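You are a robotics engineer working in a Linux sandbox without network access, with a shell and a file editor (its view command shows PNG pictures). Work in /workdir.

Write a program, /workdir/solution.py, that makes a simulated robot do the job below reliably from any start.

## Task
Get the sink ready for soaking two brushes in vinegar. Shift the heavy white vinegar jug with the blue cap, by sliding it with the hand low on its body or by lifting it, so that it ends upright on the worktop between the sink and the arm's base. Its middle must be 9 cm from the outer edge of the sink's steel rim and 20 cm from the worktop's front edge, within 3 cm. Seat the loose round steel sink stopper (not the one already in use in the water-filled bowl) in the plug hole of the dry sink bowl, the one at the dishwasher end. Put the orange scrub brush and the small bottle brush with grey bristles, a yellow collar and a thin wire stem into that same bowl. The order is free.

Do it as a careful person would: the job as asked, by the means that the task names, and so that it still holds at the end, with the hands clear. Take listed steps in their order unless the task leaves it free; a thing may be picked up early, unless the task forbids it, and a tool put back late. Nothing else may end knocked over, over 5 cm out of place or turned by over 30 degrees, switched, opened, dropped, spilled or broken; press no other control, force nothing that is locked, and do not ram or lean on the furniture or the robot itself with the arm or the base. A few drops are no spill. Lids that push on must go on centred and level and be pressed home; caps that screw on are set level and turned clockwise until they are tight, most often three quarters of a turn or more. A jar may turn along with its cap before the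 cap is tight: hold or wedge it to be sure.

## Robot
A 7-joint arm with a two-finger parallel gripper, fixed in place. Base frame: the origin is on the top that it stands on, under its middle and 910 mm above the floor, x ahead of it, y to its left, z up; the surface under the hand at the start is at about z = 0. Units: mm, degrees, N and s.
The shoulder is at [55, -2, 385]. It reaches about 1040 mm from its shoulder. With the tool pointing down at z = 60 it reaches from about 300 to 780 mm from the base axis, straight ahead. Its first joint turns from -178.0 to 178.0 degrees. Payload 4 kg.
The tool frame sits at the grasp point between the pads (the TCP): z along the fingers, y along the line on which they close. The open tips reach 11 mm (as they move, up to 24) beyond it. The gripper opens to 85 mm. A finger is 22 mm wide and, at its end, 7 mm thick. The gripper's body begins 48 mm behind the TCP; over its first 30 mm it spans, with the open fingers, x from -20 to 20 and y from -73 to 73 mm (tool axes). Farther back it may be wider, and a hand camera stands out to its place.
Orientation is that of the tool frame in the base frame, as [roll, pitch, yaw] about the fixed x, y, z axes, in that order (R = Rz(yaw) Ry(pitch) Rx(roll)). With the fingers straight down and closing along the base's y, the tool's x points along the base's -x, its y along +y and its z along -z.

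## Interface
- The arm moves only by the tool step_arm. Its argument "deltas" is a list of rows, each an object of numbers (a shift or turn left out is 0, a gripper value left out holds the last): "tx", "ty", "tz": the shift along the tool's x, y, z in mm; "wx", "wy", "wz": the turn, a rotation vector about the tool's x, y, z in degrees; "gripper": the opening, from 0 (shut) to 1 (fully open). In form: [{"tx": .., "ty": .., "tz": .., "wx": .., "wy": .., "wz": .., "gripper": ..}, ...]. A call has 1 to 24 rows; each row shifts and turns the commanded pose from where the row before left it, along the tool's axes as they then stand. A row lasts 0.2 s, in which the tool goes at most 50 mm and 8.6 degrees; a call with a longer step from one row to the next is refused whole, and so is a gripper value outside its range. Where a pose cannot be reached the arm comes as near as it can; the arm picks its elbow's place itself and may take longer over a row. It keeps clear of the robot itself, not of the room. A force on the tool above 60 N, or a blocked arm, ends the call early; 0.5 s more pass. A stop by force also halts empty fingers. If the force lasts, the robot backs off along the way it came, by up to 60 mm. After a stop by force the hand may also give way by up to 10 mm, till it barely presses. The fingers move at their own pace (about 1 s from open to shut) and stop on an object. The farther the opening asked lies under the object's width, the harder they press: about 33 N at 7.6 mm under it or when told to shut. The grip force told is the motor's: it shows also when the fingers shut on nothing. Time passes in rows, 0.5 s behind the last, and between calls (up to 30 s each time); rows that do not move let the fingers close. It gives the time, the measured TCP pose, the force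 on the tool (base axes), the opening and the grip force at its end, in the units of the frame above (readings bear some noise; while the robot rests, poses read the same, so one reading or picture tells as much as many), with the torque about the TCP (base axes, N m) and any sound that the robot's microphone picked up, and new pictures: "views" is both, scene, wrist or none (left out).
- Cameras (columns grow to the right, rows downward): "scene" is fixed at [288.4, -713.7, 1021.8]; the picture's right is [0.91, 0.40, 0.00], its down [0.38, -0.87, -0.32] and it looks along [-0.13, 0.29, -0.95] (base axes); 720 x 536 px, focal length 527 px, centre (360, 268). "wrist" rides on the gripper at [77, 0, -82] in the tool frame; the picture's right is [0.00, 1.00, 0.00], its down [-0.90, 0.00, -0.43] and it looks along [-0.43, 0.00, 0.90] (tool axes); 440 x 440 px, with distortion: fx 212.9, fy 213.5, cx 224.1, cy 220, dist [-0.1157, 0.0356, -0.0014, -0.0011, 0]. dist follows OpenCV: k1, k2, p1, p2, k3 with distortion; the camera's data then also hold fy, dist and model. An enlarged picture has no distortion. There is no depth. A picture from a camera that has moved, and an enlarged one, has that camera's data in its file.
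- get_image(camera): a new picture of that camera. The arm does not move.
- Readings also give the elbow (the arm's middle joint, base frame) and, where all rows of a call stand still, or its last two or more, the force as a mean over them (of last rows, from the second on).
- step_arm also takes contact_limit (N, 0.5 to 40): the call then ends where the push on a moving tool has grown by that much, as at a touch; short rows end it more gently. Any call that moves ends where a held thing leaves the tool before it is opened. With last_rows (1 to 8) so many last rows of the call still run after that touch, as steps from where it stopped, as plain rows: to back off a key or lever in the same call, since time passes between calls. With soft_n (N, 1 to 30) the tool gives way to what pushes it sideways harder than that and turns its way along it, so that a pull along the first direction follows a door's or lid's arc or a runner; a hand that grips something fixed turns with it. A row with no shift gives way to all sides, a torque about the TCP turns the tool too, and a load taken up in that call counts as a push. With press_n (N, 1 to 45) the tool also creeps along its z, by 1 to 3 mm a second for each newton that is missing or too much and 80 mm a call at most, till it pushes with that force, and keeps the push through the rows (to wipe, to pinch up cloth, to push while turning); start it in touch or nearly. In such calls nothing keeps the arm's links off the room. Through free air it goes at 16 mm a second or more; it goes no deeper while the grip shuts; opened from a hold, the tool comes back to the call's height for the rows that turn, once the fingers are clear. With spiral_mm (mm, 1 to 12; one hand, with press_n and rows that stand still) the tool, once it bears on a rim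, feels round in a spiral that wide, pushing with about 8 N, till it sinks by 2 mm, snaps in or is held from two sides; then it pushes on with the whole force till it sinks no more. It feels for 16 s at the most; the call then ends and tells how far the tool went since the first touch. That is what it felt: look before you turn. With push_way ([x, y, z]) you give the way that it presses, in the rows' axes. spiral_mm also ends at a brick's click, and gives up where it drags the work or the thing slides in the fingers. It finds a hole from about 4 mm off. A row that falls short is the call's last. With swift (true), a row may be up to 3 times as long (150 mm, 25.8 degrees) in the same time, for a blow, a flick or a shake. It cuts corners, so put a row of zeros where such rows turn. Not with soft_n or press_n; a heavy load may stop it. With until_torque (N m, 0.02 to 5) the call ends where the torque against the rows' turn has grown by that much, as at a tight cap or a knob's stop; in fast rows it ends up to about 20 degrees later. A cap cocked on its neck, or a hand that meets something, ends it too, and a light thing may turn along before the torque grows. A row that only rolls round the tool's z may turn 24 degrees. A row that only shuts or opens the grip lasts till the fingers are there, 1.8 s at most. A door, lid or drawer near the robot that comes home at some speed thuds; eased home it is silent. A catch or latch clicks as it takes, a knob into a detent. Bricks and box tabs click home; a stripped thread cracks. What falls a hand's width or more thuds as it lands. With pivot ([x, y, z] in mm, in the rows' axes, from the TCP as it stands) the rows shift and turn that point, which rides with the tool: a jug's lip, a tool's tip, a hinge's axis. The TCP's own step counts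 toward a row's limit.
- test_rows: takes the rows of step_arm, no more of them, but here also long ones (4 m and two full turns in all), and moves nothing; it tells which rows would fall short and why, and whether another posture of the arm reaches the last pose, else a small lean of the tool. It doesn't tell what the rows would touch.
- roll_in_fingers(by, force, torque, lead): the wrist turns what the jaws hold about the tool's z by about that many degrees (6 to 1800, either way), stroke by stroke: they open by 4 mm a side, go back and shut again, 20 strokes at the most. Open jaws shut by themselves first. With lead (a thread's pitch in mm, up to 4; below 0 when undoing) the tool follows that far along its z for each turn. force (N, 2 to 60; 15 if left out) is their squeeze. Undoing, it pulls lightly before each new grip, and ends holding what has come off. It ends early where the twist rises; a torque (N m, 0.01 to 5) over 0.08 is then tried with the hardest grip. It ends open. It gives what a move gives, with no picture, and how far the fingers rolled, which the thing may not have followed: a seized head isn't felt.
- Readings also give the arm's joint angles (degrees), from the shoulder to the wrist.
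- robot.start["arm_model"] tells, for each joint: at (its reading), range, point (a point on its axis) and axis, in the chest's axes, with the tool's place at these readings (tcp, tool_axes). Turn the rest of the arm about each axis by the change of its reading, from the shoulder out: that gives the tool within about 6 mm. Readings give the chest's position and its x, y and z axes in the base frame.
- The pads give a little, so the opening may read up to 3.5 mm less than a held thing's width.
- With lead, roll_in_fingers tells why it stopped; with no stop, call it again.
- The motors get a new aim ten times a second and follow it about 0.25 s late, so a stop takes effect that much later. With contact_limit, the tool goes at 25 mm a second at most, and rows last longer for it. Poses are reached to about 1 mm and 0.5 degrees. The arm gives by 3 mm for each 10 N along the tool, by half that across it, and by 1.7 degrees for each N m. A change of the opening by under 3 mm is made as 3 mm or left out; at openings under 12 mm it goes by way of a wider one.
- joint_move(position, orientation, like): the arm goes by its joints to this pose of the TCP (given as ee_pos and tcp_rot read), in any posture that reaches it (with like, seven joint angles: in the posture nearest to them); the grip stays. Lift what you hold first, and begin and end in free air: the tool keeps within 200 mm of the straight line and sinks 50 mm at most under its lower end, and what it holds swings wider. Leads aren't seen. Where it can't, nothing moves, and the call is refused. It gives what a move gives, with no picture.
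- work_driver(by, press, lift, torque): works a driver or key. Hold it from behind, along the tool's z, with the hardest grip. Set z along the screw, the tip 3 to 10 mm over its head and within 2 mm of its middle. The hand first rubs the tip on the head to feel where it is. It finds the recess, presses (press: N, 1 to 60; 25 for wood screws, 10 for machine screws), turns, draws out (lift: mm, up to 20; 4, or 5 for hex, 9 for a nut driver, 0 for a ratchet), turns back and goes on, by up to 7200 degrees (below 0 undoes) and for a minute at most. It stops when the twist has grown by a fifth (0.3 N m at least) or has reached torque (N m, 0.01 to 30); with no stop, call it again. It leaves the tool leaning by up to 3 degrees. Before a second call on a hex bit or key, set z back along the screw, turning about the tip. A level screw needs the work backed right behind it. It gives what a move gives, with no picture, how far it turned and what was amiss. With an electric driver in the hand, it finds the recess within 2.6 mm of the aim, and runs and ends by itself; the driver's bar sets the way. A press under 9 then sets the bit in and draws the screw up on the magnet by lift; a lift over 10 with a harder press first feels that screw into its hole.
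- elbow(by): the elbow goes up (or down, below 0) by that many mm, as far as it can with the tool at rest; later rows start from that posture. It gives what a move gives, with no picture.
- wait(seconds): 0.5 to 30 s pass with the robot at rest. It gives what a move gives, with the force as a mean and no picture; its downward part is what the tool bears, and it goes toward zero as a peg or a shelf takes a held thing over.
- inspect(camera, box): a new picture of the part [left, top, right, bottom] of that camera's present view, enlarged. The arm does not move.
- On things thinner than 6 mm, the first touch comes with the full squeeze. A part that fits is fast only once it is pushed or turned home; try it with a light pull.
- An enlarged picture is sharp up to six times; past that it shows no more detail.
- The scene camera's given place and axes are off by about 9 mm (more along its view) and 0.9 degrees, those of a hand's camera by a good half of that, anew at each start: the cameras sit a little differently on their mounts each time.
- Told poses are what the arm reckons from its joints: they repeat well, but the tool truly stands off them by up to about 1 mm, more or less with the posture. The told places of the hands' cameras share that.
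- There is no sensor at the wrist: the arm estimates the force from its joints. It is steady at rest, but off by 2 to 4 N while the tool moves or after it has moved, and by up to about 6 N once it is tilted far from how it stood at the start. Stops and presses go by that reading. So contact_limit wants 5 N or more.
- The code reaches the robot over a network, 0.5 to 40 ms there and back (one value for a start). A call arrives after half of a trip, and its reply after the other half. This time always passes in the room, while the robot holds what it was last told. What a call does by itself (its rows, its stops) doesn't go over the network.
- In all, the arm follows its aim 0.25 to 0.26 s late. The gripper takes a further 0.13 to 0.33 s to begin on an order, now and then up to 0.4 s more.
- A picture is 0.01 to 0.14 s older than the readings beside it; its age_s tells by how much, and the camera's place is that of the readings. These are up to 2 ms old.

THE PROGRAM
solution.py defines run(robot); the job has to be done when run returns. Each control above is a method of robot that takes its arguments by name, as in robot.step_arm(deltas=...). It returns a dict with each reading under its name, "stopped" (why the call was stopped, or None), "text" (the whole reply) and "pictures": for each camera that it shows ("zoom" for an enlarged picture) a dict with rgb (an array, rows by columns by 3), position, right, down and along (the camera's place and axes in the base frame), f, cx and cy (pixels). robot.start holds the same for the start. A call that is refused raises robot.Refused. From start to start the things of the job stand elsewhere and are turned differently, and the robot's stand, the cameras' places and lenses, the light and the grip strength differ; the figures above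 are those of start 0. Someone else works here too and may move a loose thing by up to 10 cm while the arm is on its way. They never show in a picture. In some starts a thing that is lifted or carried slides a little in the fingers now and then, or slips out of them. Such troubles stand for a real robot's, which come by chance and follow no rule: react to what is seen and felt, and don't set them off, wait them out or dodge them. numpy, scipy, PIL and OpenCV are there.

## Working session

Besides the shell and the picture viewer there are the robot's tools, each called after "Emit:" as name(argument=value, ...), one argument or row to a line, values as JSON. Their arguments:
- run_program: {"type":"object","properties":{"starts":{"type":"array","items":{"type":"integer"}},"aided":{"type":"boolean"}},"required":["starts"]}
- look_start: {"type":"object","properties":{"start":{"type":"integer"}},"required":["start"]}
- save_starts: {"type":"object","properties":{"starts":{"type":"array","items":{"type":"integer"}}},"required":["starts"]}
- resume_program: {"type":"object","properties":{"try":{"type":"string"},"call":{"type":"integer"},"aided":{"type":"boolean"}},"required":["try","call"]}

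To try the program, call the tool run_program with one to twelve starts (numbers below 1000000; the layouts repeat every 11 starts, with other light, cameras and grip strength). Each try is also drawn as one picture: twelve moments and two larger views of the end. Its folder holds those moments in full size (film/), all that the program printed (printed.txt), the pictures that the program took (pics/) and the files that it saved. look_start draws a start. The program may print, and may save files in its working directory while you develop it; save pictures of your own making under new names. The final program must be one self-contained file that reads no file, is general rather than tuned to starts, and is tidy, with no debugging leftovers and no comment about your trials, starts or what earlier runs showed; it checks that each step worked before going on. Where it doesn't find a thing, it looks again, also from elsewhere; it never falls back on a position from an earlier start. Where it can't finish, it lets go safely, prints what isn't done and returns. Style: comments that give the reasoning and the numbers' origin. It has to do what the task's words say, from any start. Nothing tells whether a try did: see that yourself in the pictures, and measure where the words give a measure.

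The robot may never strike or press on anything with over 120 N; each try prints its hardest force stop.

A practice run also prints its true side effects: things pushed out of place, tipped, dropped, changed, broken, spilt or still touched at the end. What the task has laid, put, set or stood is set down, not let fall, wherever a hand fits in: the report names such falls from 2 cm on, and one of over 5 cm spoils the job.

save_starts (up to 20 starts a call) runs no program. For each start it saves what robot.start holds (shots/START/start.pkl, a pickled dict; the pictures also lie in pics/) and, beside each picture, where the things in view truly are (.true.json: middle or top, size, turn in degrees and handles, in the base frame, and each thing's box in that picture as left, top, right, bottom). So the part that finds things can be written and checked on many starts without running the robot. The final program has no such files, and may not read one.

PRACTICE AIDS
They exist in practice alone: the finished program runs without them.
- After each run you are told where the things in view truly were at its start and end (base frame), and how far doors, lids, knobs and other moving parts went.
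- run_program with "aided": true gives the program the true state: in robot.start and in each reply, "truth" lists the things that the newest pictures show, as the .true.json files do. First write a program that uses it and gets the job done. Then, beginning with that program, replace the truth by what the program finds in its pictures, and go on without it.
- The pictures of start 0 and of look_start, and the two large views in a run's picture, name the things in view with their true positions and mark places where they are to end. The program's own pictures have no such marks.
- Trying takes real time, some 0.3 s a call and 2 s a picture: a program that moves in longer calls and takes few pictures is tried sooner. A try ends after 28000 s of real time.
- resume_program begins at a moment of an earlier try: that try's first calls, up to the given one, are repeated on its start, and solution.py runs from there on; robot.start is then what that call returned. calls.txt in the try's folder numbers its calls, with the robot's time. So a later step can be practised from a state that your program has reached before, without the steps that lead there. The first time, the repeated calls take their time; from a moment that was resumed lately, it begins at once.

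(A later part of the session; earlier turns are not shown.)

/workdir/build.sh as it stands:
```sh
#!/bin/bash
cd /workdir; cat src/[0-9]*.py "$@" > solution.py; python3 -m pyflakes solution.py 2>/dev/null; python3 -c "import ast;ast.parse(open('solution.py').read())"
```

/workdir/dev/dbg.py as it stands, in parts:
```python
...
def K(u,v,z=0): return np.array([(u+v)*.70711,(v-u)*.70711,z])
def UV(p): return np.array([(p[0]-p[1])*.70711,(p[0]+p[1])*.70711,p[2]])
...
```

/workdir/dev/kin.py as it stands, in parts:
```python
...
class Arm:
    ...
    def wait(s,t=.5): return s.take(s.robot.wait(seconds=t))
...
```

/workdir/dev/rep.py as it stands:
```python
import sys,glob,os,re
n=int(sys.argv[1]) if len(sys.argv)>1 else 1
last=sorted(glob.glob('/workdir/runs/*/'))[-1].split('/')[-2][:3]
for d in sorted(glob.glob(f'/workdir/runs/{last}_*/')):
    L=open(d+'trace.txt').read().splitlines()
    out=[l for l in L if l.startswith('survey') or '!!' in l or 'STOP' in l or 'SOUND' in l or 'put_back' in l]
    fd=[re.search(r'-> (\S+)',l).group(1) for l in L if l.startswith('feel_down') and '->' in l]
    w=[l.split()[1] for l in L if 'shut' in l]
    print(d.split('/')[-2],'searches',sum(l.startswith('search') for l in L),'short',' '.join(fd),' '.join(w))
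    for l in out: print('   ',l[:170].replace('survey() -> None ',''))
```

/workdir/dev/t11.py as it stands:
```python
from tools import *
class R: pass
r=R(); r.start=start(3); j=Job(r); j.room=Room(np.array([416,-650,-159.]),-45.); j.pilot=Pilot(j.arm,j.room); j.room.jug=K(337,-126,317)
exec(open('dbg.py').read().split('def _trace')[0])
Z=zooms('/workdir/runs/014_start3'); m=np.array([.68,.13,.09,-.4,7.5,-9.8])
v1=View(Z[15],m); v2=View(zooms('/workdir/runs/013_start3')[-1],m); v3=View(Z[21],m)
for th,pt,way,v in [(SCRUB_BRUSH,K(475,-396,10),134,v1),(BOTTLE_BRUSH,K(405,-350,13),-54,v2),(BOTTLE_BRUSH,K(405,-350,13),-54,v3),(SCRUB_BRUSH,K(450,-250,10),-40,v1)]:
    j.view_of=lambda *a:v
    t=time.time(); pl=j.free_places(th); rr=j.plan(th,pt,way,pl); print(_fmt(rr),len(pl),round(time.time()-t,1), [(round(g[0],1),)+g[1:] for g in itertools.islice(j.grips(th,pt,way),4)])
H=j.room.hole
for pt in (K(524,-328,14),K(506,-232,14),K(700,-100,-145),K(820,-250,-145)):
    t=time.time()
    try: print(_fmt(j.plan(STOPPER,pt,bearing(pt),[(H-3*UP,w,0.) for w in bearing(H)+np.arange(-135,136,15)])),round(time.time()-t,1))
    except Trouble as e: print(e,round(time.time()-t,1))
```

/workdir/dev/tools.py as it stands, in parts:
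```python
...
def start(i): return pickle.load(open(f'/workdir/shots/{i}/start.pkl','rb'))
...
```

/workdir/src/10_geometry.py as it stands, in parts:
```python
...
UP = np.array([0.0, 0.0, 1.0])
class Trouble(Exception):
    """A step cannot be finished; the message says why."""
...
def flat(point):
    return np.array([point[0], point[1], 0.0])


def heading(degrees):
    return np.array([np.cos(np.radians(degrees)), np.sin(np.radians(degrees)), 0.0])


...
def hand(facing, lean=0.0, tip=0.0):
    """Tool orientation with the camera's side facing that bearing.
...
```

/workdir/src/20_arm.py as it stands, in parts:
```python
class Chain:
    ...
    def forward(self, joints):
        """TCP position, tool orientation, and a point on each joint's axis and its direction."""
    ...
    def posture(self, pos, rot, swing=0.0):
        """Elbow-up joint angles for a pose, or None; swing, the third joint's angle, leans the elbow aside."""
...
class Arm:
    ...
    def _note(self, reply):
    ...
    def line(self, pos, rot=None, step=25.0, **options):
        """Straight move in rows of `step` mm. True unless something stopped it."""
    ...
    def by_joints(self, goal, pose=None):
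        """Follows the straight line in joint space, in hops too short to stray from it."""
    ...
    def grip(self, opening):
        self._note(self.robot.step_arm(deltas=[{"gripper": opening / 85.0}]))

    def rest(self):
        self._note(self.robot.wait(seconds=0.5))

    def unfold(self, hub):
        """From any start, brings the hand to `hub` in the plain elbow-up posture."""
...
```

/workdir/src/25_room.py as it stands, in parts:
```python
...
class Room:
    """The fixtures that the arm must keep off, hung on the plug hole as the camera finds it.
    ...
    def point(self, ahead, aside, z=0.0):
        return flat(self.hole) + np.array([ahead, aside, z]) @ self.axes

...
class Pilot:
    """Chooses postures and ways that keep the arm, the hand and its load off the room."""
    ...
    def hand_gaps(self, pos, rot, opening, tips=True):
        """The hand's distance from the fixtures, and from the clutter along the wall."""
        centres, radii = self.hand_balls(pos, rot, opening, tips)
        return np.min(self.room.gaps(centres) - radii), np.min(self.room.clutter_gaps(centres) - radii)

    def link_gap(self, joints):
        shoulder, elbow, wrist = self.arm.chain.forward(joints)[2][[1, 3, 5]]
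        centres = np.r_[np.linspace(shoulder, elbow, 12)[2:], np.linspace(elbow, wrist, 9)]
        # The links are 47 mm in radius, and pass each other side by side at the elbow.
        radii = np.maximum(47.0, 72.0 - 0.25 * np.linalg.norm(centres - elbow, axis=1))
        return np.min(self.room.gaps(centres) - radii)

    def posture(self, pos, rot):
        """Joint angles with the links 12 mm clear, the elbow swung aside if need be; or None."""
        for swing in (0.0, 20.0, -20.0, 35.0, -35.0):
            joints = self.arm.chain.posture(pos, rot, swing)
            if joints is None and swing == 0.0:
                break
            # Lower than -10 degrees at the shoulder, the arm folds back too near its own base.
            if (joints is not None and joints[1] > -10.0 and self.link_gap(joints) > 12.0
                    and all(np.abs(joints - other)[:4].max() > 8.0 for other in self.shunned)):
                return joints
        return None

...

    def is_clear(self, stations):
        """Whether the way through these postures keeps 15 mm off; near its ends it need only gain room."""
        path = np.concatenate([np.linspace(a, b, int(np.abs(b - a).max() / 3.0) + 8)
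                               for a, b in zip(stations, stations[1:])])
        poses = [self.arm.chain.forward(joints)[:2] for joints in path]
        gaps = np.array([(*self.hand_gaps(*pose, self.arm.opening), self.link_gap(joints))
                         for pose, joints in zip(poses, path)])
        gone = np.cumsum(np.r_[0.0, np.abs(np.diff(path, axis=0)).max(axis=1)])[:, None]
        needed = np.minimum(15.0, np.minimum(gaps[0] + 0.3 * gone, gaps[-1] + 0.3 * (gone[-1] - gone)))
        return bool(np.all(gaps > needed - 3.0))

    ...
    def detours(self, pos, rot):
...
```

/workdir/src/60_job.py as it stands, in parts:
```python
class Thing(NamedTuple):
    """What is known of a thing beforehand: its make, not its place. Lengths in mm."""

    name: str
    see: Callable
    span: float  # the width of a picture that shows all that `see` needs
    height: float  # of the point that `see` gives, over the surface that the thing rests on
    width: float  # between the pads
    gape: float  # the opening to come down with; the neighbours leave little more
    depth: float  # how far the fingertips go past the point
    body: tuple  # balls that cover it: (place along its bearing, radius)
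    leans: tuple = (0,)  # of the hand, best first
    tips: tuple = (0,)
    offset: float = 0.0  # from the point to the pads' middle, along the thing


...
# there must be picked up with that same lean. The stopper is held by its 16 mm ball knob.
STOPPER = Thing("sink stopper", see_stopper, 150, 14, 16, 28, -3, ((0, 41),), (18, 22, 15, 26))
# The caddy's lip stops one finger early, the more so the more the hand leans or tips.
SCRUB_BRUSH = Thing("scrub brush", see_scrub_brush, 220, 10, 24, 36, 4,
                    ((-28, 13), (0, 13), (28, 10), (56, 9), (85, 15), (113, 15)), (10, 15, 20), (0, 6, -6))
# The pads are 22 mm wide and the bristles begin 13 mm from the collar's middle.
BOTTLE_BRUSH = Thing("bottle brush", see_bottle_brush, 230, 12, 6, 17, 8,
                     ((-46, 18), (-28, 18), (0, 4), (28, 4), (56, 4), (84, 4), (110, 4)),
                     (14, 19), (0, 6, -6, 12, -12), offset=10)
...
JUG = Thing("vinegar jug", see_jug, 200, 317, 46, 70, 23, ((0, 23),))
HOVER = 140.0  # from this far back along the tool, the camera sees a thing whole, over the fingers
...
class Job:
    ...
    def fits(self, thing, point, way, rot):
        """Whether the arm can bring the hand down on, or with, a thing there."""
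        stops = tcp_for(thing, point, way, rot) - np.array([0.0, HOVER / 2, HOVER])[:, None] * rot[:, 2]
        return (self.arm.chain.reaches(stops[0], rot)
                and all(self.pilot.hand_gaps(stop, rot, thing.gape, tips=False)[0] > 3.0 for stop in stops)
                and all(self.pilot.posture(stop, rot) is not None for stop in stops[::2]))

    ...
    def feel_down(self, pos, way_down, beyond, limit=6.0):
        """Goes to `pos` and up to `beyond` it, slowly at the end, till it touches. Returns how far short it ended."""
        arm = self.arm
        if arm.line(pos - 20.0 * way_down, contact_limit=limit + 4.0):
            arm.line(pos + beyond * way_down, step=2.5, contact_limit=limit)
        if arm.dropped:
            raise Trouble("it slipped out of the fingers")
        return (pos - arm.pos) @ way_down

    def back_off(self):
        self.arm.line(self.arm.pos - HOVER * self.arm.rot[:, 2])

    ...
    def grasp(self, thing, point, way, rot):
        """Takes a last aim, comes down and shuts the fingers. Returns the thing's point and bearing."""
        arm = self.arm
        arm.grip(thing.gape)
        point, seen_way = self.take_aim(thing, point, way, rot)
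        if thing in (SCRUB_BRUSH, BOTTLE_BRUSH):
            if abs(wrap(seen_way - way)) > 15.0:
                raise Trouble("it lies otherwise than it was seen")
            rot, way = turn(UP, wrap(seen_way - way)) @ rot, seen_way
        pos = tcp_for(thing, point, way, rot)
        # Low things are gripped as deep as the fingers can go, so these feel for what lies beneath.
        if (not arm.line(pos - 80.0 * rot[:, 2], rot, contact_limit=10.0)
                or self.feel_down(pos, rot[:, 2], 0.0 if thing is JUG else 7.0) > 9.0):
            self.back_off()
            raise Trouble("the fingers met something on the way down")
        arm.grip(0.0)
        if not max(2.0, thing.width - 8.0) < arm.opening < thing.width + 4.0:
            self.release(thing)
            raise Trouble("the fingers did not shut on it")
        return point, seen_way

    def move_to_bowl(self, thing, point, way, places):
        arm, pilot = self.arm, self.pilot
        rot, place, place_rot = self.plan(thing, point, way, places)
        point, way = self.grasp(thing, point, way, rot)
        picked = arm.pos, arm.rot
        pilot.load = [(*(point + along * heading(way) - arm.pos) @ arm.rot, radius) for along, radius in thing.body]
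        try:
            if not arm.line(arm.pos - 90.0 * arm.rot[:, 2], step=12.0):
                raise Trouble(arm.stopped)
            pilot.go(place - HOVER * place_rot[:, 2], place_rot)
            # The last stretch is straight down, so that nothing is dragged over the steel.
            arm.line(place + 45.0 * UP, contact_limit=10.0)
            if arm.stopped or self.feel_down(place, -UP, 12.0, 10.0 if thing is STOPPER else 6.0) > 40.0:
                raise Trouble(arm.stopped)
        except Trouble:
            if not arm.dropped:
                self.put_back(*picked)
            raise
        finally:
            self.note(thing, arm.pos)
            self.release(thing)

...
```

```bash
cd /workdir; cat > dev/t21.py <<'EOF'
from tools import *
class R: pass
r=R(); r.start=start(14); j=Job(r); j.room=Room(K(753.2,-165.3,-159),-45.); j.pilot=P=Pilot(j.arm,j.room); j.room.jug=K(336,-128,317)
exec(open('dbg.py').read().split('def _trace')[0])
a=j.arm; rot=hand(-53,14,-6); pos=K(412.2,-351.1,27.3); point=K(405.4,-351.4,12); way=-53.1
P.load=[(*(point + along * heading(way) - pos) @ rot, radius) for along, radius in BOTTLE_BRUSH.body]
a.pos=pos-90*rot[:,2]; a.rot=rot; a.joints=P.posture(a.pos,rot); a.opening=6.7
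pr=hand(-60,14); pp=K(779.4,-107,-131.5)-HOVER*pr[:,2]
goal=P.posture(pp,pr); print(goal,P.link_gap(goal),P.posture(K(779.4,-107,-131.5),pr))
for d in P.detours(pp,pr):
    st=[P.posture(*p) for p in d]+[goal]
    if any(s is None for s in st): print('none',[s is None for s in st]); continue
    st=[a.joints]+st
    path=np.concatenate([np.linspace(x,y,int(np.abs(y-x).max()/3)+8) for x,y in zip(st,st[1:])])
    poses=[a.chain.forward(q)[:2] for q in path]
    gaps=np.array([(*P.hand_gaps(*p,a.opening),P.link_gap(q)) for p,q in zip(poses,path)])
    gone=np.cumsum(np.r_[0,np.abs(np.diff(path,axis=0)).max(axis=1)])[:,None]
    need=np.minimum(15,np.minimum(gaps[0]+.3*gone,gaps[-1]+.3*(gone[-1]-gone)))
    m=gaps-need; k=m.argmin(axis=0)
    print(len(d),gaps[0],gaps[-1],m.min(axis=0),[UV(poses[i][0]).round() for i in k])
EOF
cd dev; python3 t21.py
```

```text
[-56.   73.1   0.   57.    1.6  36.   -5.2] 96.6109783278527 [-56.2  95.    0.   29.8   1.4  41.3  -4.7]
0 [51.4 14.5 53.6] [ 40.6 251.9  96.6] [-25.6   0.   38.6] [array([ 693., -174.,   29.]), array([ 392., -339.,  114.]), array([ 392., -339.,  114.])]
1 [51.4 14.5 53.6] [ 40.6 251.9  96.6] [-5.5  0.  38.6] [array([ 510., -229.,  104.]), array([ 392., -339.,  114.]), array([ 392., -339.,  114.])]
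2 [51.4 14.5 53.6] [ 40.6 251.9  96.6] [-6.1  0.  38.6] [array([ 509., -227.,  103.]), array([ 392., -339.,  114.]), array([ 392., -339.,  114.])]
2 [51.4 14.5 53.6] [ 40.6 251.9  96.6] [-23.8   0.   38.6] [array([ 692., -172.,  100.]), array([ 392., -339.,  114.]), array([ 392., -339.,  114.])]
4 [51.4 14.5 53.6] [ 40.6 251.9  96.6] [-6.1  0.  38.6] [array([ 509., -227.,  103.]), array([ 392., -339.,  114.]), array([ 392., -339.,  114.])]
1 [51.4 14.5 53.6] [ 40.6 251.9  96.6] [-4.5  0.  38.6] [array([ 515., -224.,  159.]), array([ 392., -339.,  114.]), array([ 392., -339.,  114.])]
2 [51.4 14.5 53.6] [ 40.6 251.9  96.6] [-5.   0.  38.6] [array([ 515., -220.,  159.]), array([ 392., -339.,  114.]), array([ 392., -339.,  114.])]
2 [51.4 14.5 53.6] [ 40.6 251.9  96.6] [-34.4  -0.8  22.7] [array([ 673., -197.,  179.]), array([ 394., -339.,  147.]), array([ 392., -339.,  180.])]
4 [51.4 14.5 53.6] [ 40.6 251.9  96.6] [-5.4 -0.8 22.7] [array([ 515., -220.,  179.]), array([ 394., -339.,  147.]), array([ 392., -339.,  180.])]
1 [51.4 14.5 53.6] [ 40.6 251.9  96.6] [-3.8  0.  38.6] [array([ 657., -153.,  180.]), array([ 392., -339.,  114.]), array([ 392., -339.,  114.])]
2 [51.4 14.5 53.6] [ 40.6 251.9  96.6] [-3.8  0.  38.6] [array([ 657., -153.,  180.]), array([ 392., -339.,  114.]), array([ 392., -339.,  114.])]
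2 [51.4 14.5 53.6] [ 40.6 251.9  96.6] [-39.5  -3.5  13.2] [array([ 678., -193.,  284.]), array([ 403., -341.,  191.]), array([ 397., -340.,  258.])]
4 [51.4 14.5 53.6] [ 40.6 251.9  96.6] [ 5.7 -3.5 13.2] [array([ 646., -148.,  284.]), array([ 403., -341.,  191.]), array([ 397., -340.,  258.])]
1 [51.4 14.5 53.6] [ 40.6 251.9  96.6] [-11.2   0.   38.6] [array([ 660., -160.,  266.]), array([ 392., -339.,  114.]), array([ 392., -339.,  114.])]
2 [51.4 14.5 53.6] [ 40.6 251.9  96.6] [-11.2   0.   38.6] [array([ 660., -160.,  266.]), array([ 392., -339.,  114.]), array([ 392., -339.,  114.])]
2 [51.4 14.5 53.6] [ 40.6 251.9  96.6] [-40.5 -10.7  13.2] [array([ 679., -199.,  411.]), array([ 416., -347.,  200.]), array([ 418., -349.,  278.])]
4 [51.4 14.5 53.6] [ 40.6 251.9  96.6] [  2.5 -10.7  13.2] [array([ 656., -148.,  410.]), array([ 416., -347.,  200.]), array([ 418., -349.,  278.])]
```

```bash
cd /workdir; python3 - <<'EOF'
p='src/25_room.py'; s=open(p).read()
s=s.replace('''    def posture(self, pos, rot):
        """Joint angles with the links 12 mm clear, the elbow swung aside if need be; or None."""
        for swing in (0.0, 20.0, -20.0, 35.0, -35.0):
''','''    def posture(self, pos, rot, swings=(0.0, 20.0, -20.0, 35.0, -35.0)):
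        """Joint angles with the links 12 mm clear, the elbow swung aside if need be; or None."""
        for swing in swings:
''')
a=s.index('    def is_clear(')
s=s[:a]+'''    def shortfall(self, stations):
        """By how much the way through these postures fails to keep 15 mm off; at its ends it need only gain room."""
        path = np.concatenate([np.linspace(a, b, int(np.abs(b - a).max() / 3.0) + 8)
                               for a, b in zip(stations, stations[1:])])
        poses = [self.arm.chain.forward(joints)[:2] for joints in path]
        gaps = np.array([(*self.hand_gaps(*pose, self.arm.opening), self.link_gap(joints))
                         for pose, joints in zip(poses, path)])
        gone = np.cumsum(np.r_[0.0, np.abs(np.diff(path, axis=0)).max(axis=1)])[:, None]
        needed = np.minimum(15.0, np.minimum(gaps[0] + 0.3 * gone, gaps[-1] + 0.3 * (gone[-1] - gone)))
        return np.max(needed - gaps)

    def detours(self, pos, rot):
        """Lists of poses to pass through: none, then ever higher ones over the bowl's near edge."""
        yield []
        here, turned = self.arm.pos, self.arm.rot
        for z in (100.0, 180.0, 280.0, 400.0):
            rise = [(flat(here) + max(z, here[2]) * UP, turned)]
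            sink = [(flat(pos) + max(z, pos[2]) * UP, rot)]
            for middle in (self.room.point(Room.ROUGH_RIM, aside, z) for aside in (0.0, 60.0)):
                yield from ([(middle, rot)], [(middle, turned), (middle, rot)],
                            rise + [(middle, turned), (middle, rot)] + sink)
            yield rise + sink

    def route(self, pos, rot):
        """The first way that is clear, or else the least cramped one, as pairs of posture and pose."""
        least, best = 10.0, None
        for detour in self.detours(pos, rot):
            poses = detour + [(pos, rot)]
            stations = [self.posture(*pose) for pose in poses]
            if all(joints is not None for joints in stations):
                shortfall = self.shortfall([self.arm.joints] + stations)
                if shortfall < least:
                    least, best = shortfall, list(zip(stations, poses))
                if shortfall < 3.0:
                    break
        if best is None:
            raise Trouble("there is no clear way")
        return best

    def go(self, pos, rot):
        for joints, pose in self.route(pos, rot):
            if not self.arm.by_joints(joints, pose):
                self.shunned += [] if self.arm.dropped else [joints]
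                raise Trouble(self.arm.stopped)


'''
open(p,'w').write(s)

p='src/60_job.py'; s=open(p).read()
s=s.replace('''        """Whether the arm can bring the hand down on, or with, a thing there."""
''','''        """Whether the arm can bring the hand down on, or with, a thing there.

        On straight moves the arm picks its elbow's place itself, so no swing of it is counted on.
        """
''')
s=s.replace("self.pilot.posture(stop, rot) is not None for stop in stops[::2]","self.pilot.posture(stop, rot, [0.0]) is not None for stop in stops[::2]")
s=s.replace("    width: float  # between the pads\n","    width: float  # the opening that is read when it is held\n")
s=s.replace('''    offset: float = 0.0  # from''','''    leeway: float = 9.0  # stopped this far short of the aim, the fingers may still be round it
    offset: float = 0.0  # from''')
s=s.replace("150, 14, 16, 28,","150, 14, 16.5, 28,").replace("220, 10, 24, 36,","220, 10, 23, 36,").replace("230, 12, 6, 17,","230, 12, 7, 17,")
s=s.replace("(10, 15, 20), (0, 6, -6))","\n                    (10, 15, 20), (0, 6, -6), leeway=20)").replace("(113, 15)), \n","(113, 15)),\n")
s=s.replace('''0.0 if thing is JUG else 7.0) > 9.0):''','''0.0 if thing is JUG else 7.0) > thing.leeway):''')
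s=s.replace('''        arm.grip(0.0)
        if not max(2.0, thing.width - 8.0) < arm.opening < thing.width + 4.0:
''','''        arm.grip(0.0)
        for _ in range(3):
            # Too wide a reading: a finger has slid past a lip or wire, and pinches that as well.
            if arm.opening > thing.width + 1.2:
                arm.grip(thing.gape)
                arm.line(arm.pos - 2.5 * rot[:, 2])
                arm.grip(0.0)
        if not (self.holds(thing) and 2.0 < arm.opening < thing.width + 3.0):
''')
s=s.replace('''    def back_off(self):''','''    def holds(self, thing):
        return not self.arm.dropped and self.arm.opening > thing.width - 8.0

    def back_off(self):''')
s=s.replace('''            if not arm.line(arm.pos - 90.0 * arm.rot[:, 2], step=12.0):
                raise Trouble(arm.stopped)
''','''            if not (arm.line(arm.pos - 90.0 * arm.rot[:, 2], step=12.0) and self.holds(thing)):
                raise Trouble(arm.stopped or "it slipped out of the fingers")
''')
s=s.replace('''            if not arm.dropped:
                self.put_back''','''            if self.holds(thing):
                self.put_back''')
s=s.replace('''            if arm.dropped:
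                raise Trouble("it slipped out of the fingers")
            self.feel_down(flat''','''            if not self.holds(JUG):
                raise Trouble("it slipped out of the fingers")
            self.feel_down(flat''')
open(p,'w').write(s)
p='src/20_arm.py'; s=open(p).read()
s=s.replace('''    def rest(self):
        self._note(self.robot.wait(seconds=0.5))

''','')
open(p,'w').write(s)
EOF
./build.sh dev/dbg.py; cd dev; python3 t11.py
```

```text
(hand(134,10,6), [ 690.5  -55.5 -130.2], hand(-45,10,-0)) 6293 0.5 [(np.float64(0.7), 0, 10, 6), (np.float64(2.6), 0, 10, 0), (np.float64(4.9), 0, 15, 6), (np.float64(6.7), 0, 15, 0)]
(hand(-54,14,-6), [ 779.9  -95.5 -131.6], hand(-45,14,-0)) 6068 0.4 [(np.float64(-24.3), 0, 14, -6), (np.float64(-22.7), 0, 14, 0), (np.float64(-20.7), 0, 19, -6), (np.float64(-15.2), 0, 14, 6)]
(hand(-54,14,-6), [ 739.9 -105.5 -131.6], hand(-45,14,-0)) 6068 1.4 [(np.float64(-24.3), 0, 14, -6), (np.float64(-22.7), 0, 14, 0), (np.float64(-20.7), 0, 19, -6), (np.float64(-15.2), 0, 14, 6)]
(hand(-40,10,6), [ 690.5  -55.5 -130.2], hand(-45,10,-0)) 6293 0.3 [(np.float64(-21.4), 0, 10, 6), (-21.1, 180, 10, -6), (np.float64(-17.4), 180, 15, 0), (-17.1, 180, 15, -6)]
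(hand(-77,18,-0), [ 745.8 -163.7 -136.8], hand(-57,18,-0)) 0.0
(hand(-25,18,-0), [ 745.8 -163.7 -136.8], hand(-57,18,-0)) 0.0
(hand(7,18,-0), [ 745.8 -163.7 -136.8], hand(-57,18,-0)) 0.1
no grip suits both where it lies and where it is to go 0.0
```

Emit:
run_program(
  starts=[16,12,20,21,22,23,24,26],
)

```text
start 16: the program ran to its end; ended at 267 s after 130 calls; force stops 0; side effects: none; picture: runs/021_start16/film.png
truly, at the start (base frame, mm): cleaning vinegar jug middle [146.0, -312.0, 157.0], turned 24.0 degrees; sink-side worktop top [293.0, -364.0, 0.0], turned 135.0 degrees; sink stopper middle [174.0, -543.0, 14.0], turned -38.0 degrees; right plug hole top [416.0, -650.0, -176.0], turned 135.0 degrees; bottle brush middle [45.0, -542.0, 15.0], turned 126.0 degrees; right sink bowl top [411.0, -672.0, -159.0], turned 135.0 degrees; scrub brush middle [25.0, -584.0, 27.0], turned 135.0 degrees; vinegar jug cap middle [125.0, -317.0, 309.0], turned 24.0 degrees; rinse aid cap middle [-36.0, -573.0, 121.0], turned 135.0 degrees; rinse aid bottle middle [-36.0, -573.0, 72.0], turned 135.0 degrees; dish brush middle [11.0, -680.0, 123.0], turned -45.0 degrees; crumpled plastic wrap middle [101.0, -476.0, 19.0]; golf ball middle [8.0, -617.0, 39.0], turned 135.0 degrees; sink caddy middle [-5.0, -610.0, 48.0], turned 135.0 degrees; straw brush middle [33.0, -721.0, 89.0], turned -47.0 degrees; caddy drip tray middle [-4.0, -608.0, 2.0], turned 135.0 degrees
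truly, at the end (base frame, mm): cleaning vinegar jug middle [291.0, -370.0, 157.0], turned 25.0 degrees; sink stopper middle [416.0, -650.0, -162.0], turned -54.0 degrees; right plug hole top [416.0, -650.0, -176.0], turned 135.0 degrees; bottle brush middle [460.0, -596.0, -146.0], turned 135.0 degrees; right sink bowl top [411.0, -672.0, -159.0], turned 135.0 degrees; scrub brush middle [533.0, -618.0, -149.0], turned -49.0 degrees; vinegar jug cap middle [270.0, -375.0, 309.0], turned 25.0 degrees; big plastic cup middle [280.0, -175.0, 142.0], turned 180.0 degrees; big plastic cup middle [280.0, -175.0, 122.0], turned 112.0 degrees; big plastic cup middle [280.0, -175.0, 103.0], turned 135.0 degrees
truly, parts that move: pull-down spray head slides from 0 (shut) to 60 (open) mm: -0 at the start, -0 to -0 on the way, -0 at the end; soap dispenser pump slides from 0 (shut) to 14 (open) mm: -0 at the start, -0 to -0 on the way, -0 at the end; tap heat collar turns from 0 (shut) to 60 (open) degrees: 0 at the start, 0 to 0 on the way, 0 at the end; tap lever turns from 0 (shut) to 40 (open) degrees: 0 at the start, 0 to 0 on the way, 0 at the end; tap spout turns from 0 (shut) to -75 (open) degrees: 0 at the start, 0 to 0 on the way, 0 at the end
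All is in place.

start 12: the program ran to its end; ended at 293 s after 145 calls; force stops 0; side effects: none; picture: runs/021_start12/film.png
truly, at the start (base frame, mm): cleaning vinegar jug middle [168.0, -270.0, 157.0], turned 136.0 degrees; sink-side worktop top [293.0, -364.0, 0.0], turned 135.0 degrees; sink stopper middle [179.0, -548.0, 14.0], turned -39.0 degrees; right plug hole top [416.0, -650.0, -176.0], turned 135.0 degrees; bottle brush middle [45.0, -542.0, 15.0], turned 126.0 degrees; right sink bowl top [411.0, -672.0, -159.0], turned 135.0 degrees; scrub brush middle [25.0, -584.0, 27.0], turned 135.0 degrees; vinegar jug cap middle [180.0, -288.0, 309.0], turned 136.0 degrees; big plastic cup middle [280.0, -175.0, 142.0], turned 180.0 degrees; big plastic cup middle [280.0, -175.0, 122.0], turned 112.0 degrees; big plastic cup middle [280.0, -175.0, 103.0], turned 135.0 degrees; crumpled plastic wrap middle [101.0, -476.0, 19.0]; rinse aid cap middle [-36.0, -573.0, 121.0], turned 135.0 degrees; dish brush middle [11.0, -680.0, 123.0], turned -45.0 degrees; rinse aid bottle middle [-36.0, -573.0, 72.0], turned 135.0 degrees; golf ball middle [8.0, -617.0, 39.0], turned 135.0 degrees
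truly, at the end (base frame, mm): cleaning vinegar jug middle [280.0, -364.0, 157.0], turned 137.0 degrees; sink stopper middle [416.0, -650.0, -162.0], turned -39.0 degrees; right plug hole top [416.0, -650.0, -176.0], turned 135.0 degrees; bottle brush middle [445.0, -651.0, -149.0], turned 124.0 degrees; right sink bowl top [411.0, -672.0, -159.0], turned 135.0 degrees; scrub brush middle [487.0, -567.0, -150.0], turned -47.0 degrees; vinegar jug cap middle [293.0, -381.0, 309.0], turned 137.0 degrees; big plastic cup middle [280.0, -175.0, 142.0], turned 180.0 degrees; big plastic cup middle [280.0, -175.0, 122.0], turned 112.0 degrees; big plastic cup middle [280.0, -175.0, 103.0], turned 135.0 degrees
truly, parts that move: pull-down spray head slides from 0 (shut) to 60 (open) mm: -0 at the start, -0 to -0 on the way, -0 at the end; soap dispenser pump slides from 0 (shut) to 14 (open) mm: -0 at the start, -0 to -0 on the way, -0 at the end; tap heat collar turns from 0 (shut) to 60 (open) degrees: 0 at the start, 0 to 0 on the way, 0 at the end; tap lever turns from 0 (shut) to 40 (open) degrees: 0 at the start, 0 to 0 on the way, 0 at the end; tap spout turns from 0 (shut) to -75 (open) degrees: 0 at the start, 0 to 0 on the way, 0 at the end
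The bottle brush: the held thing left the tool; the commanded pose is now the measured one.
All is in place.

start 20: the program ran to its end; ended at 277 s after 152 calls; force stops 0; side effects: stopper right tipped; stopper right was dropped, not set down; picture: runs/021_start20/film.png
truly, at the start (base frame, mm): cleaning vinegar jug middle [150.0, -321.0, 157.0], turned -129.0 degrees; sink-side worktop top [293.0, -364.0, 0.0], turned 135.0 degrees; sink stopper middle [194.0, -534.0, 14.0], turned 28.0 degrees; right plug hole top [416.0, -650.0, -176.0], turned 135.0 degrees; bottle brush middle [45.0, -542.0, 15.0], turned 126.0 degrees; right sink bowl top [411.0, -672.0, -159.0], turned 135.0 degrees; scrub brush middle [25.0, -584.0, 27.0], turned 135.0 degrees; vinegar jug cap middle [166.0, -307.0, 309.0], turned -129.0 degrees; big plastic cup middle [280.0, -175.0, 142.0], turned 180.0 degrees; big plastic cup middle [280.0, -175.0, 122.0], turned 112.0 degrees; big plastic cup middle [280.0, -175.0, 103.0], turned 135.0 degrees; crumpled plastic wrap middle [101.0, -476.0, 19.0]; pull-down spray head middle [401.0, -726.0, 198.0], slid to -0.0 (shut 0.0, open 60.0); rinse aid cap middle [-36.0, -573.0, 121.0], turned 135.0 degrees
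truly, at the end (base frame, mm): cleaning vinegar jug middle [274.0, -375.0, 157.0], turned -129.0 degrees; sink stopper middle [188.0, -426.0, 16.0], turned -55.0 degrees; right plug hole top [416.0, -650.0, -176.0], turned 135.0 degrees; bottle brush middle [456.0, -586.0, -146.0], turned 131.0 degrees; right sink bowl top [411.0, -672.0, -159.0], turned 135.0 degrees; scrub brush middle [485.0, -567.0, -150.0], turned -47.0 degrees; vinegar jug cap middle [291.0, -361.0, 309.0], turned -129.0 degrees; big plastic cup middle [280.0, -175.0, 142.0], turned 180.0 degrees; big plastic cup middle [280.0, -175.0, 122.0], turned 112.0 degrees; big plastic cup middle [280.0, -175.0, 103.0], turned 135.0 degrees
truly, parts that move: pull-down spray head slides from 0 (shut) to 60 (open) mm: -0 at the start, -0 to -0 on the way, -0 at the end; soap dispenser pump slides from 0 (shut) to 14 (open) mm: -0 at the start, -0 to -0 on the way, -0 at the end; tap heat collar turns from 0 (shut) to 60 (open) degrees: 0 at the start, 0 to 0 on the way, 0 at the end
The sink stopper: stopped in row 8: the held thing left the tool; the commanded pose is now the measured one.
The sink stopper: no grip suits both where it lies and where it is to go.
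The sink stopper: no grip suits both where it lies and where it is to go.
The sink stopper: no grip suits both where it lies and where it is to go.
The sink stopper: no grip suits both where it lies and where it is to go.
The sink stopper: no grip suits both where it lies and where it is to go.
Not in place: sink stopper.

start 21: the program ran to its end; ended at 258 s after 129 calls; force stops 0; side effects: none; picture: runs/021_start21/film.png
truly, at the start (base frame, mm): cleaning vinegar jug middle [151.0, -314.0, 157.0], turned -146.0 degrees; sink-side worktop top [293.0, -364.0, 0.0], turned 135.0 degrees; sink stopper middle [139.0, -603.0, 14.0], turned 135.0 degrees; right plug hole top [416.0, -650.0, -176.0], turned 135.0 degrees; bottle brush middle [45.0, -542.0, 15.0], turned 126.0 degrees; right sink bowl top [411.0, -672.0, -159.0], turned 135.0 degrees; scrub brush middle [25.0, -584.0, 27.0], turned 135.0 degrees; vinegar jug cap middle [171.0, -305.0, 309.0], turned -146.0 degrees; big plastic cup middle [280.0, -175.0, 142.0], turned 180.0 degrees; big plastic cup middle [280.0, -175.0, 122.0], turned 112.0 degrees; big plastic cup middle [280.0, -175.0, 103.0], turned 135.0 degrees; crumpled plastic wrap middle [101.0, -476.0, 19.0]
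truly, at the end (base frame, mm): cleaning vinegar jug middle [274.0, -373.0, 157.0], turned -147.0 degrees; sink stopper middle [418.0, -650.0, -162.0], turned 155.0 degrees; right plug hole top [416.0, -650.0, -176.0], turned 135.0 degrees; bottle brush middle [448.0, -604.0, -146.0], turned 121.0 degrees; right sink bowl top [411.0, -672.0, -159.0], turned 135.0 degrees; scrub brush middle [535.0, -619.0, -149.0], turned -48.0 degrees; vinegar jug cap middle [294.0, -364.0, 309.0], turned -147.0 degrees; big plastic cup middle [280.0, -175.0, 142.0], turned 180.0 degrees; big plastic cup middle [280.0, -175.0, 122.0], turned 112.0 degrees; big plastic cup middle [280.0, -175.0, 103.0], turned 135.0 degrees
truly, parts that move: pull-down spray head slides from 0 (shut) to 60 (open) mm: -0 at the start, -0 to -0 on the way, -0 at the end; soap dispenser pump slides from 0 (shut) to 14 (open) mm: -0 at the start, -0 to -0 on the way, -0 at the end; tap heat collar turns from 0 (shut) to 60 (open) degrees: 0 at the start, 0 to 0 on the way, 0 at the end; tap lever turns from 0 (shut) to 40 (open) degrees: 0 at the start, 0 to 0 on the way, 0 at the end; tap spout turns from 0 (shut) to -75 (open) degrees: 0 at the start, 0 to 0 on the way, 0 at the end
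All is in place.

start 22: the program ran to its end; ended at 295 s after 145 calls; force stops 0; side effects: none; picture: runs/021_start22/film.png
truly, at the start (base frame, mm): cleaning vinegar jug middle [137.0, -312.0, 157.0], turned -123.0 degrees; sink-side worktop top [293.0, -364.0, 0.0], turned 135.0 degrees; sink stopper middle [139.0, -603.0, 14.0], turned 135.0 degrees; right plug hole top [416.0, -650.0, -176.0], turned 135.0 degrees; bottle brush middle [45.0, -542.0, 15.0], turned 126.0 degrees; right sink bowl top [411.0, -672.0, -159.0], turned 135.0 degrees; scrub brush middle [25.0, -584.0, 27.0], turned 135.0 degrees; vinegar jug cap middle [152.0, -296.0, 309.0], turned -123.0 degrees; rinse aid cap middle [-36.0, -573.0, 121.0], turned 135.0 degrees; dish brush middle [11.0, -680.0, 123.0], turned -45.0 degrees; rinse aid bottle middle [-36.0, -573.0, 72.0], turned 135.0 degrees; crumpled plastic wrap middle [101.0, -476.0, 19.0]; golf ball middle [8.0, -617.0, 39.0], turned 135.0 degrees; straw brush middle [33.0, -721.0, 89.0], turned -47.0 degrees; spout brush middle [69.0, -731.0, 106.0], turned -47.0 degrees; sink caddy middle [-5.0, -610.0, 48.0], turned 135.0 degrees
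truly, at the end (base frame, mm): cleaning vinegar jug middle [277.0, -377.0, 157.0], turned -123.0 degrees; sink stopper middle [418.0, -650.0, -162.0], turned 154.0 degrees; right plug hole top [416.0, -650.0, -176.0], turned 135.0 degrees; bottle brush middle [453.0, -589.0, -146.0], turned 121.0 degrees; right sink bowl top [411.0, -672.0, -159.0], turned 135.0 degrees; scrub brush middle [534.0, -614.0, -149.0], turned -46.0 degrees; vinegar jug cap middle [292.0, -361.0, 309.0], turned -123.0 degrees; big plastic cup middle [280.0, -175.0, 142.0], turned 180.0 degrees; big plastic cup middle [280.0, -175.0, 122.0], turned 112.0 degrees; big plastic cup middle [280.0, -175.0, 103.0], turned 135.0 degrees
truly, parts that move: pull-down spray head slides from 0 (shut) to 60 (open) mm: -0 at the start, -0 to -0 on the way, -0 at the end; soap dispenser pump slides from 0 (shut) to 14 (open) mm: -0 at the start, -0 to -0 on the way, -0 at the end; tap heat collar turns from 0 (shut) to 60 (open) degrees: 0 at the start, 0 to 0 on the way, 0 at the end; tap lever turns from 0 (shut) to 40 (open) degrees: 0 at the start, 0 to 0 on the way, 0 at the end; spray bottle trigger turns from 0 (shut) to 20 (open) degrees: -0 at the start, -0 to -0 on the way, -0 at the end
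The bottle brush: the fingers met something on the way down.
All is in place.

start 23: the program ran to its end; ended at 1 s after 1 calls; force stops 1, the hardest at 60 N; side effects: none; picture: runs/021_start23/film.png
truly, at the start (base frame, mm): cleaning vinegar jug middle [168.0, -270.0, 157.0], turned 136.0 degrees; sink-side worktop top [293.0, -364.0, 0.0], turned 135.0 degrees; sink stopper middle [179.0, -548.0, 14.0], turned -39.0 degrees; right plug hole top [416.0, -650.0, -176.0], turned 135.0 degrees; bottle brush middle [45.0, -542.0, 15.0], turned 126.0 degrees; right sink bowl top [411.0, -672.0, -159.0], turned 135.0 degrees; scrub brush middle [25.0, -584.0, 27.0], turned 135.0 degrees; spray bottle trigger middle [-278.0, -236.0, 225.0], turned to -0.0 degrees (shut 0.0, open 20.0); spray bottle middle [-304.0, -262.0, 135.0], turned -135.0 degrees; rinse aid cap middle [-36.0, -573.0, 121.0], turned 135.0 degrees; vinegar jug cap middle [180.0, -288.0, 309.0], turned 136.0 degrees; rinse aid bottle middle [-36.0, -573.0, 72.0], turned 135.0 degrees; used tumbler middle [-212.0, -71.0, 46.0], turned 135.0 degrees; crumpled plastic wrap middle [101.0, -476.0, 19.0]; dish brush middle [11.0, -680.0, 123.0], turned -45.0 degrees; golf ball middle [8.0, -617.0, 39.0], turned 135.0 degrees
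truly, at the end (base frame, mm): cleaning vinegar jug middle [168.0, -270.0, 157.0], turned 136.0 degrees; sink-side worktop top [293.0, -364.0, 0.0], turned 135.0 degrees; sink stopper middle [179.0, -548.0, 14.0], turned -39.0 degrees; right plug hole top [416.0, -650.0, -176.0], turned 135.0 degrees; bottle brush middle [45.0, -542.0, 15.0], turned 126.0 degrees; right sink bowl top [411.0, -672.0, -159.0], turned 135.0 degrees; scrub brush middle [25.0, -584.0, 27.0], turned 135.0 degrees; spray bottle trigger middle [-278.0, -236.0, 225.0], turned to -0.0 degrees (shut 0.0, open 20.0); spray bottle middle [-304.0, -262.0, 135.0], turned -135.0 degrees; vinegar jug cap middle [180.0, -288.0, 309.0], turned 136.0 degrees; rinse aid cap middle [-36.0, -573.0, 121.0], turned 135.0 degrees; rinse aid bottle middle [-36.0, -573.0, 72.0], turned 135.0 degrees; crumpled plastic wrap middle [101.0, -476.0, 19.0]; dish brush middle [11.0, -680.0, 123.0], turned -45.0 degrees; used tumbler middle [-212.0, -71.0, 46.0], turned 135.0 degrees; golf ball middle [8.0, -617.0, 39.0], turned 135.0 degrees
truly, parts that move: spray bottle trigger turns from 0 (shut) to 20 (open) degrees: -0 at the start, -0 to -0 on the way, -0 at the end
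Nothing is done: the arm cannot leave its start.

start 24: the program ran to its end; ended at 256 s after 124 calls; force stops 0; side effects: none; picture: runs/021_start24/film.png
truly, at the start (base frame, mm): cleaning vinegar jug middle [168.0, -270.0, 157.0], turned 136.0 degrees; sink-side worktop top [293.0, -364.0, 0.0], turned 135.0 degrees; sink stopper middle [201.0, -530.0, 14.0], turned -153.0 degrees; right plug hole top [416.0, -650.0, -176.0], turned 135.0 degrees; bottle brush middle [45.0, -542.0, 15.0], turned 126.0 degrees; right sink bowl top [411.0, -672.0, -159.0], turned 135.0 degrees; scrub brush middle [25.0, -584.0, 27.0], turned 135.0 degrees; rinse aid cap middle [-36.0, -573.0, 121.0], turned 135.0 degrees; spray bottle trigger middle [-278.0, -236.0, 225.0], turned to -0.0 degrees (shut 0.0, open 20.0); rinse aid bottle middle [-36.0, -573.0, 72.0], turned 135.0 degrees; vinegar jug cap middle [180.0, -288.0, 309.0], turned 136.0 degrees; dish brush middle [11.0, -680.0, 123.0], turned -45.0 degrees; spray bottle middle [-304.0, -262.0, 135.0], turned -135.0 degrees; golf ball middle [8.0, -617.0, 39.0], turned 135.0 degrees; sink caddy middle [-5.0, -610.0, 48.0], turned 135.0 degrees; crumpled plastic wrap middle [101.0, -476.0, 19.0]
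truly, at the end (base frame, mm): cleaning vinegar jug middle [279.0, -360.0, 157.0], turned 136.0 degrees; sink stopper middle [415.0, -651.0, -162.0], turned -161.0 degrees; right plug hole top [416.0, -650.0, -176.0], turned 135.0 degrees; bottle brush middle [452.0, -604.0, -146.0], turned 134.0 degrees; right sink bowl top [411.0, -672.0, -159.0], turned 135.0 degrees; scrub brush middle [483.0, -568.0, -150.0], turned -47.0 degrees; vinegar jug cap middle [292.0, -378.0, 309.0], turned 136.0 degrees; big plastic cup middle [280.0, -175.0, 142.0], turned 180.0 degrees; big plastic cup middle [280.0, -175.0, 122.0], turned 112.0 degrees; big plastic cup middle [280.0, -175.0, 103.0], turned 135.0 degrees
truly, parts that move: spray bottle trigger turns from 0 (shut) to 20 (open) degrees: -0 at the start, -0 to -0 on the way, -0 at the end; pull-down spray head slides from 0 (shut) to 60 (open) mm: -0 at the start, -0 to -0 on the way, -0 at the end; soap dispenser pump slides from 0 (shut) to 14 (open) mm: -0 at the start, -0 to -0 on the way, -0 at the end; tap heat collar turns from 0 (shut) to 60 (open) degrees: 0 at the start, 0 to 0 on the way, 0 at the end; tap lever turns from 0 (shut) to 40 (open) degrees: 0 at the start, 0 to 0 on the way, 0 at the end; tap spout turns from 0 (shut) to -75 (open) degrees: 0 at the start, 0 to 0 on the way, 0 at the end
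All is in place.

start 26: the program ran to its end; ended at 271 s after 129 calls; force stops 0; side effects: none; picture: runs/021_start26/film.png
truly, at the start (base frame, mm): cleaning vinegar jug middle [135.0, -292.0, 157.0], turned 130.0 degrees; sink-side worktop top [293.0, -364.0, 0.0], turned 135.0 degrees; sink stopper middle [194.0, -522.0, 14.0], turned 37.0 degrees; right plug hole top [416.0, -650.0, -176.0], turned 135.0 degrees; bottle brush middle [45.0, -542.0, 15.0], turned 126.0 degrees; right sink bowl top [411.0, -672.0, -159.0], turned 135.0 degrees; scrub brush middle [25.0, -584.0, 27.0], turned 135.0 degrees; vinegar jug cap middle [145.0, -311.0, 309.0], turned 130.0 degrees; big plastic cup middle [280.0, -175.0, 142.0], turned 180.0 degrees; big plastic cup middle [280.0, -175.0, 122.0], turned 112.0 degrees; big plastic cup middle [280.0, -175.0, 103.0], turned 135.0 degrees; pull-down spray head middle [401.0, -726.0, 198.0], slid to -0.0 (shut 0.0, open 60.0)
truly, at the end (base frame, mm): cleaning vinegar jug middle [288.0, -355.0, 157.0], turned 130.0 degrees; sink stopper middle [416.0, -651.0, -162.0], turned 4.0 degrees; right plug hole top [416.0, -650.0, -176.0], turned 135.0 degrees; bottle brush middle [455.0, -593.0, -146.0], turned 129.0 degrees; right sink bowl top [411.0, -672.0, -159.0], turned 135.0 degrees; scrub brush middle [485.0, -569.0, -150.0], turned -47.0 degrees; vinegar jug cap middle [299.0, -374.0, 309.0], turned 130.0 degrees; big plastic cup middle [280.0, -175.0, 142.0], turned 180.0 degrees; big plastic cup middle [280.0, -175.0, 122.0], turned 112.0 degrees; big plastic cup middle [280.0, -175.0, 103.0], turned 135.0 degrees
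truly, parts that move: pull-down spray head slides from 0 (shut) to 60 (open) mm: -0 at the start, -0 to -0 on the way, -0 at the end; soap dispenser pump slides from 0 (shut) to 14 (open) mm: -0 at the start, -0 to -0 on the way, -0 at the end; tap spout turns from 0 (shut) to -75 (open) degrees: 0 at the start, 0 to 0 on the way, 0 at the end; spray bottle trigger turns from 0 (shut) to 20 (open) degrees: -0 at the start, -0 to -0 on the way, -0 at the end
All is in place.
```

```bash
cd /workdir; python3 dev/rep.py
```

```text
021_start12 searches 9 short -0.1 0.1 4.3 0.8 -0.1 1.1 -1.3 -0.2 0.3 w16.8 w22.8 w6.9 w6.9 w45.2
    goal [462.5 -61.7   0. ] hole [ 753.5 -165.4 -159. ] mount [-0.1 -0.1 -0.9 -2.1  3.3 -8.6] cpu15
      STOP t192.0 [ 391.5 -338.3  113.5] w0.0 q[-97.  44.  -2. 108. -16.  14.  58.] the held thing left the tool; the commanded pose is now the 
021_start16 searches 8 short -0.2 -0.0 0.7 2.3 -0.3 -2.5 0.4 0.7 w16.4 w22.8 w6.6 w45.5
    goal [461.6 -61.2   0. ] hole [ 753.9 -165.9 -159. ] mount [ 0.2  0.1 -0.1  4.1  6.8  5.6] cpu15
021_start20 searches 14 short 0.1 0.6 2.3 -0.0 -2.4 -0.5 -0.1 w16.5 w22.7 w6.8 w45.9
    goal [461.6 -61.    0. ] hole [ 754.8 -165.6 -159. ] mount [-0.7 -0.2  0.5  4.3  3.9 -0.1] cpu14
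      STOP t88.8 [ 480.5 -243.9  124.3] w0.0 q[-88.  44.  -4. 105. -29.  21.  72.] stopped in row 8: the held thing left the tool; the commande
    plan(sink stopper) !! no grip suits both where it lies and where it is to go 
    plan(sink stopper) !! no grip suits both where it lies and where it is to go 
    plan(sink stopper) !! no grip suits both where it lies and where it is to go 
    plan(sink stopper) !! no grip suits both where it lies and where it is to go 
    plan(sink stopper) !! no grip suits both where it lies and where it is to go 
021_start21 searches 8 short -0.2 -0.1 0.2 1.7 0.5 -2.3 0.0 -0.1 w16.4 w22.8 w6.8 w46.0
    goal [462.4 -59.3   0. ] hole [ 753.8 -163.9 -159. ] mount [ 0.4  0.1 -0.4 -2.5  2.3 -6.8] cpu16
021_start22 searches 9 short -0.3 0.1 -6.2 1.8 19.4 0.6 -1.9 0.7 0.5 w16.4 w25.2 w24.8 w23.2 w6.8 w46.1
    goal [462.6 -59.5   0. ] hole [ 753.4 -164.4 -159. ] mount [ 0.5 -0.4 -0.2  6.1  3.2  4.2] cpu14
021_start23 searches 0 short  
      STOP t1.2 [ 154.3 -336.   340.6] w85.1 q[-105.   17.   18.  100.   -6.   66.  -51.] the force on the tool passed its limit at 60 N (the readings
    find_sink() !! the arm cannot leave its start 
    survey() !! the arm cannot leave its start goal None hole None mount [0. 0. 0. 0. 0. 0.]
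021_start24 searches 8 short 0.2 0.6 2.0 2.9 0.2 -2.8 -0.8 0.1 w16.4 w23.1 w6.7 w45.1
    goal [463.2 -61.7   0. ] hole [ 755.6 -168.  -159. ] mount [ 0.3 -0.8 -0.6  3.5  2.6 -3.7] cpu14
021_start26 searches 8 short -0.7 -0.0 0.9 1.1 -0.1 -2.1 -0.6 0.2 w16.8 w22.6 w6.6 w45.6
    goal [462.8 -53.9   0. ] hole [ 754.2 -166.7 -159. ] mount [-0.  -0.3 -0.7  0.4 -0.6 -0.4] cpu12
```

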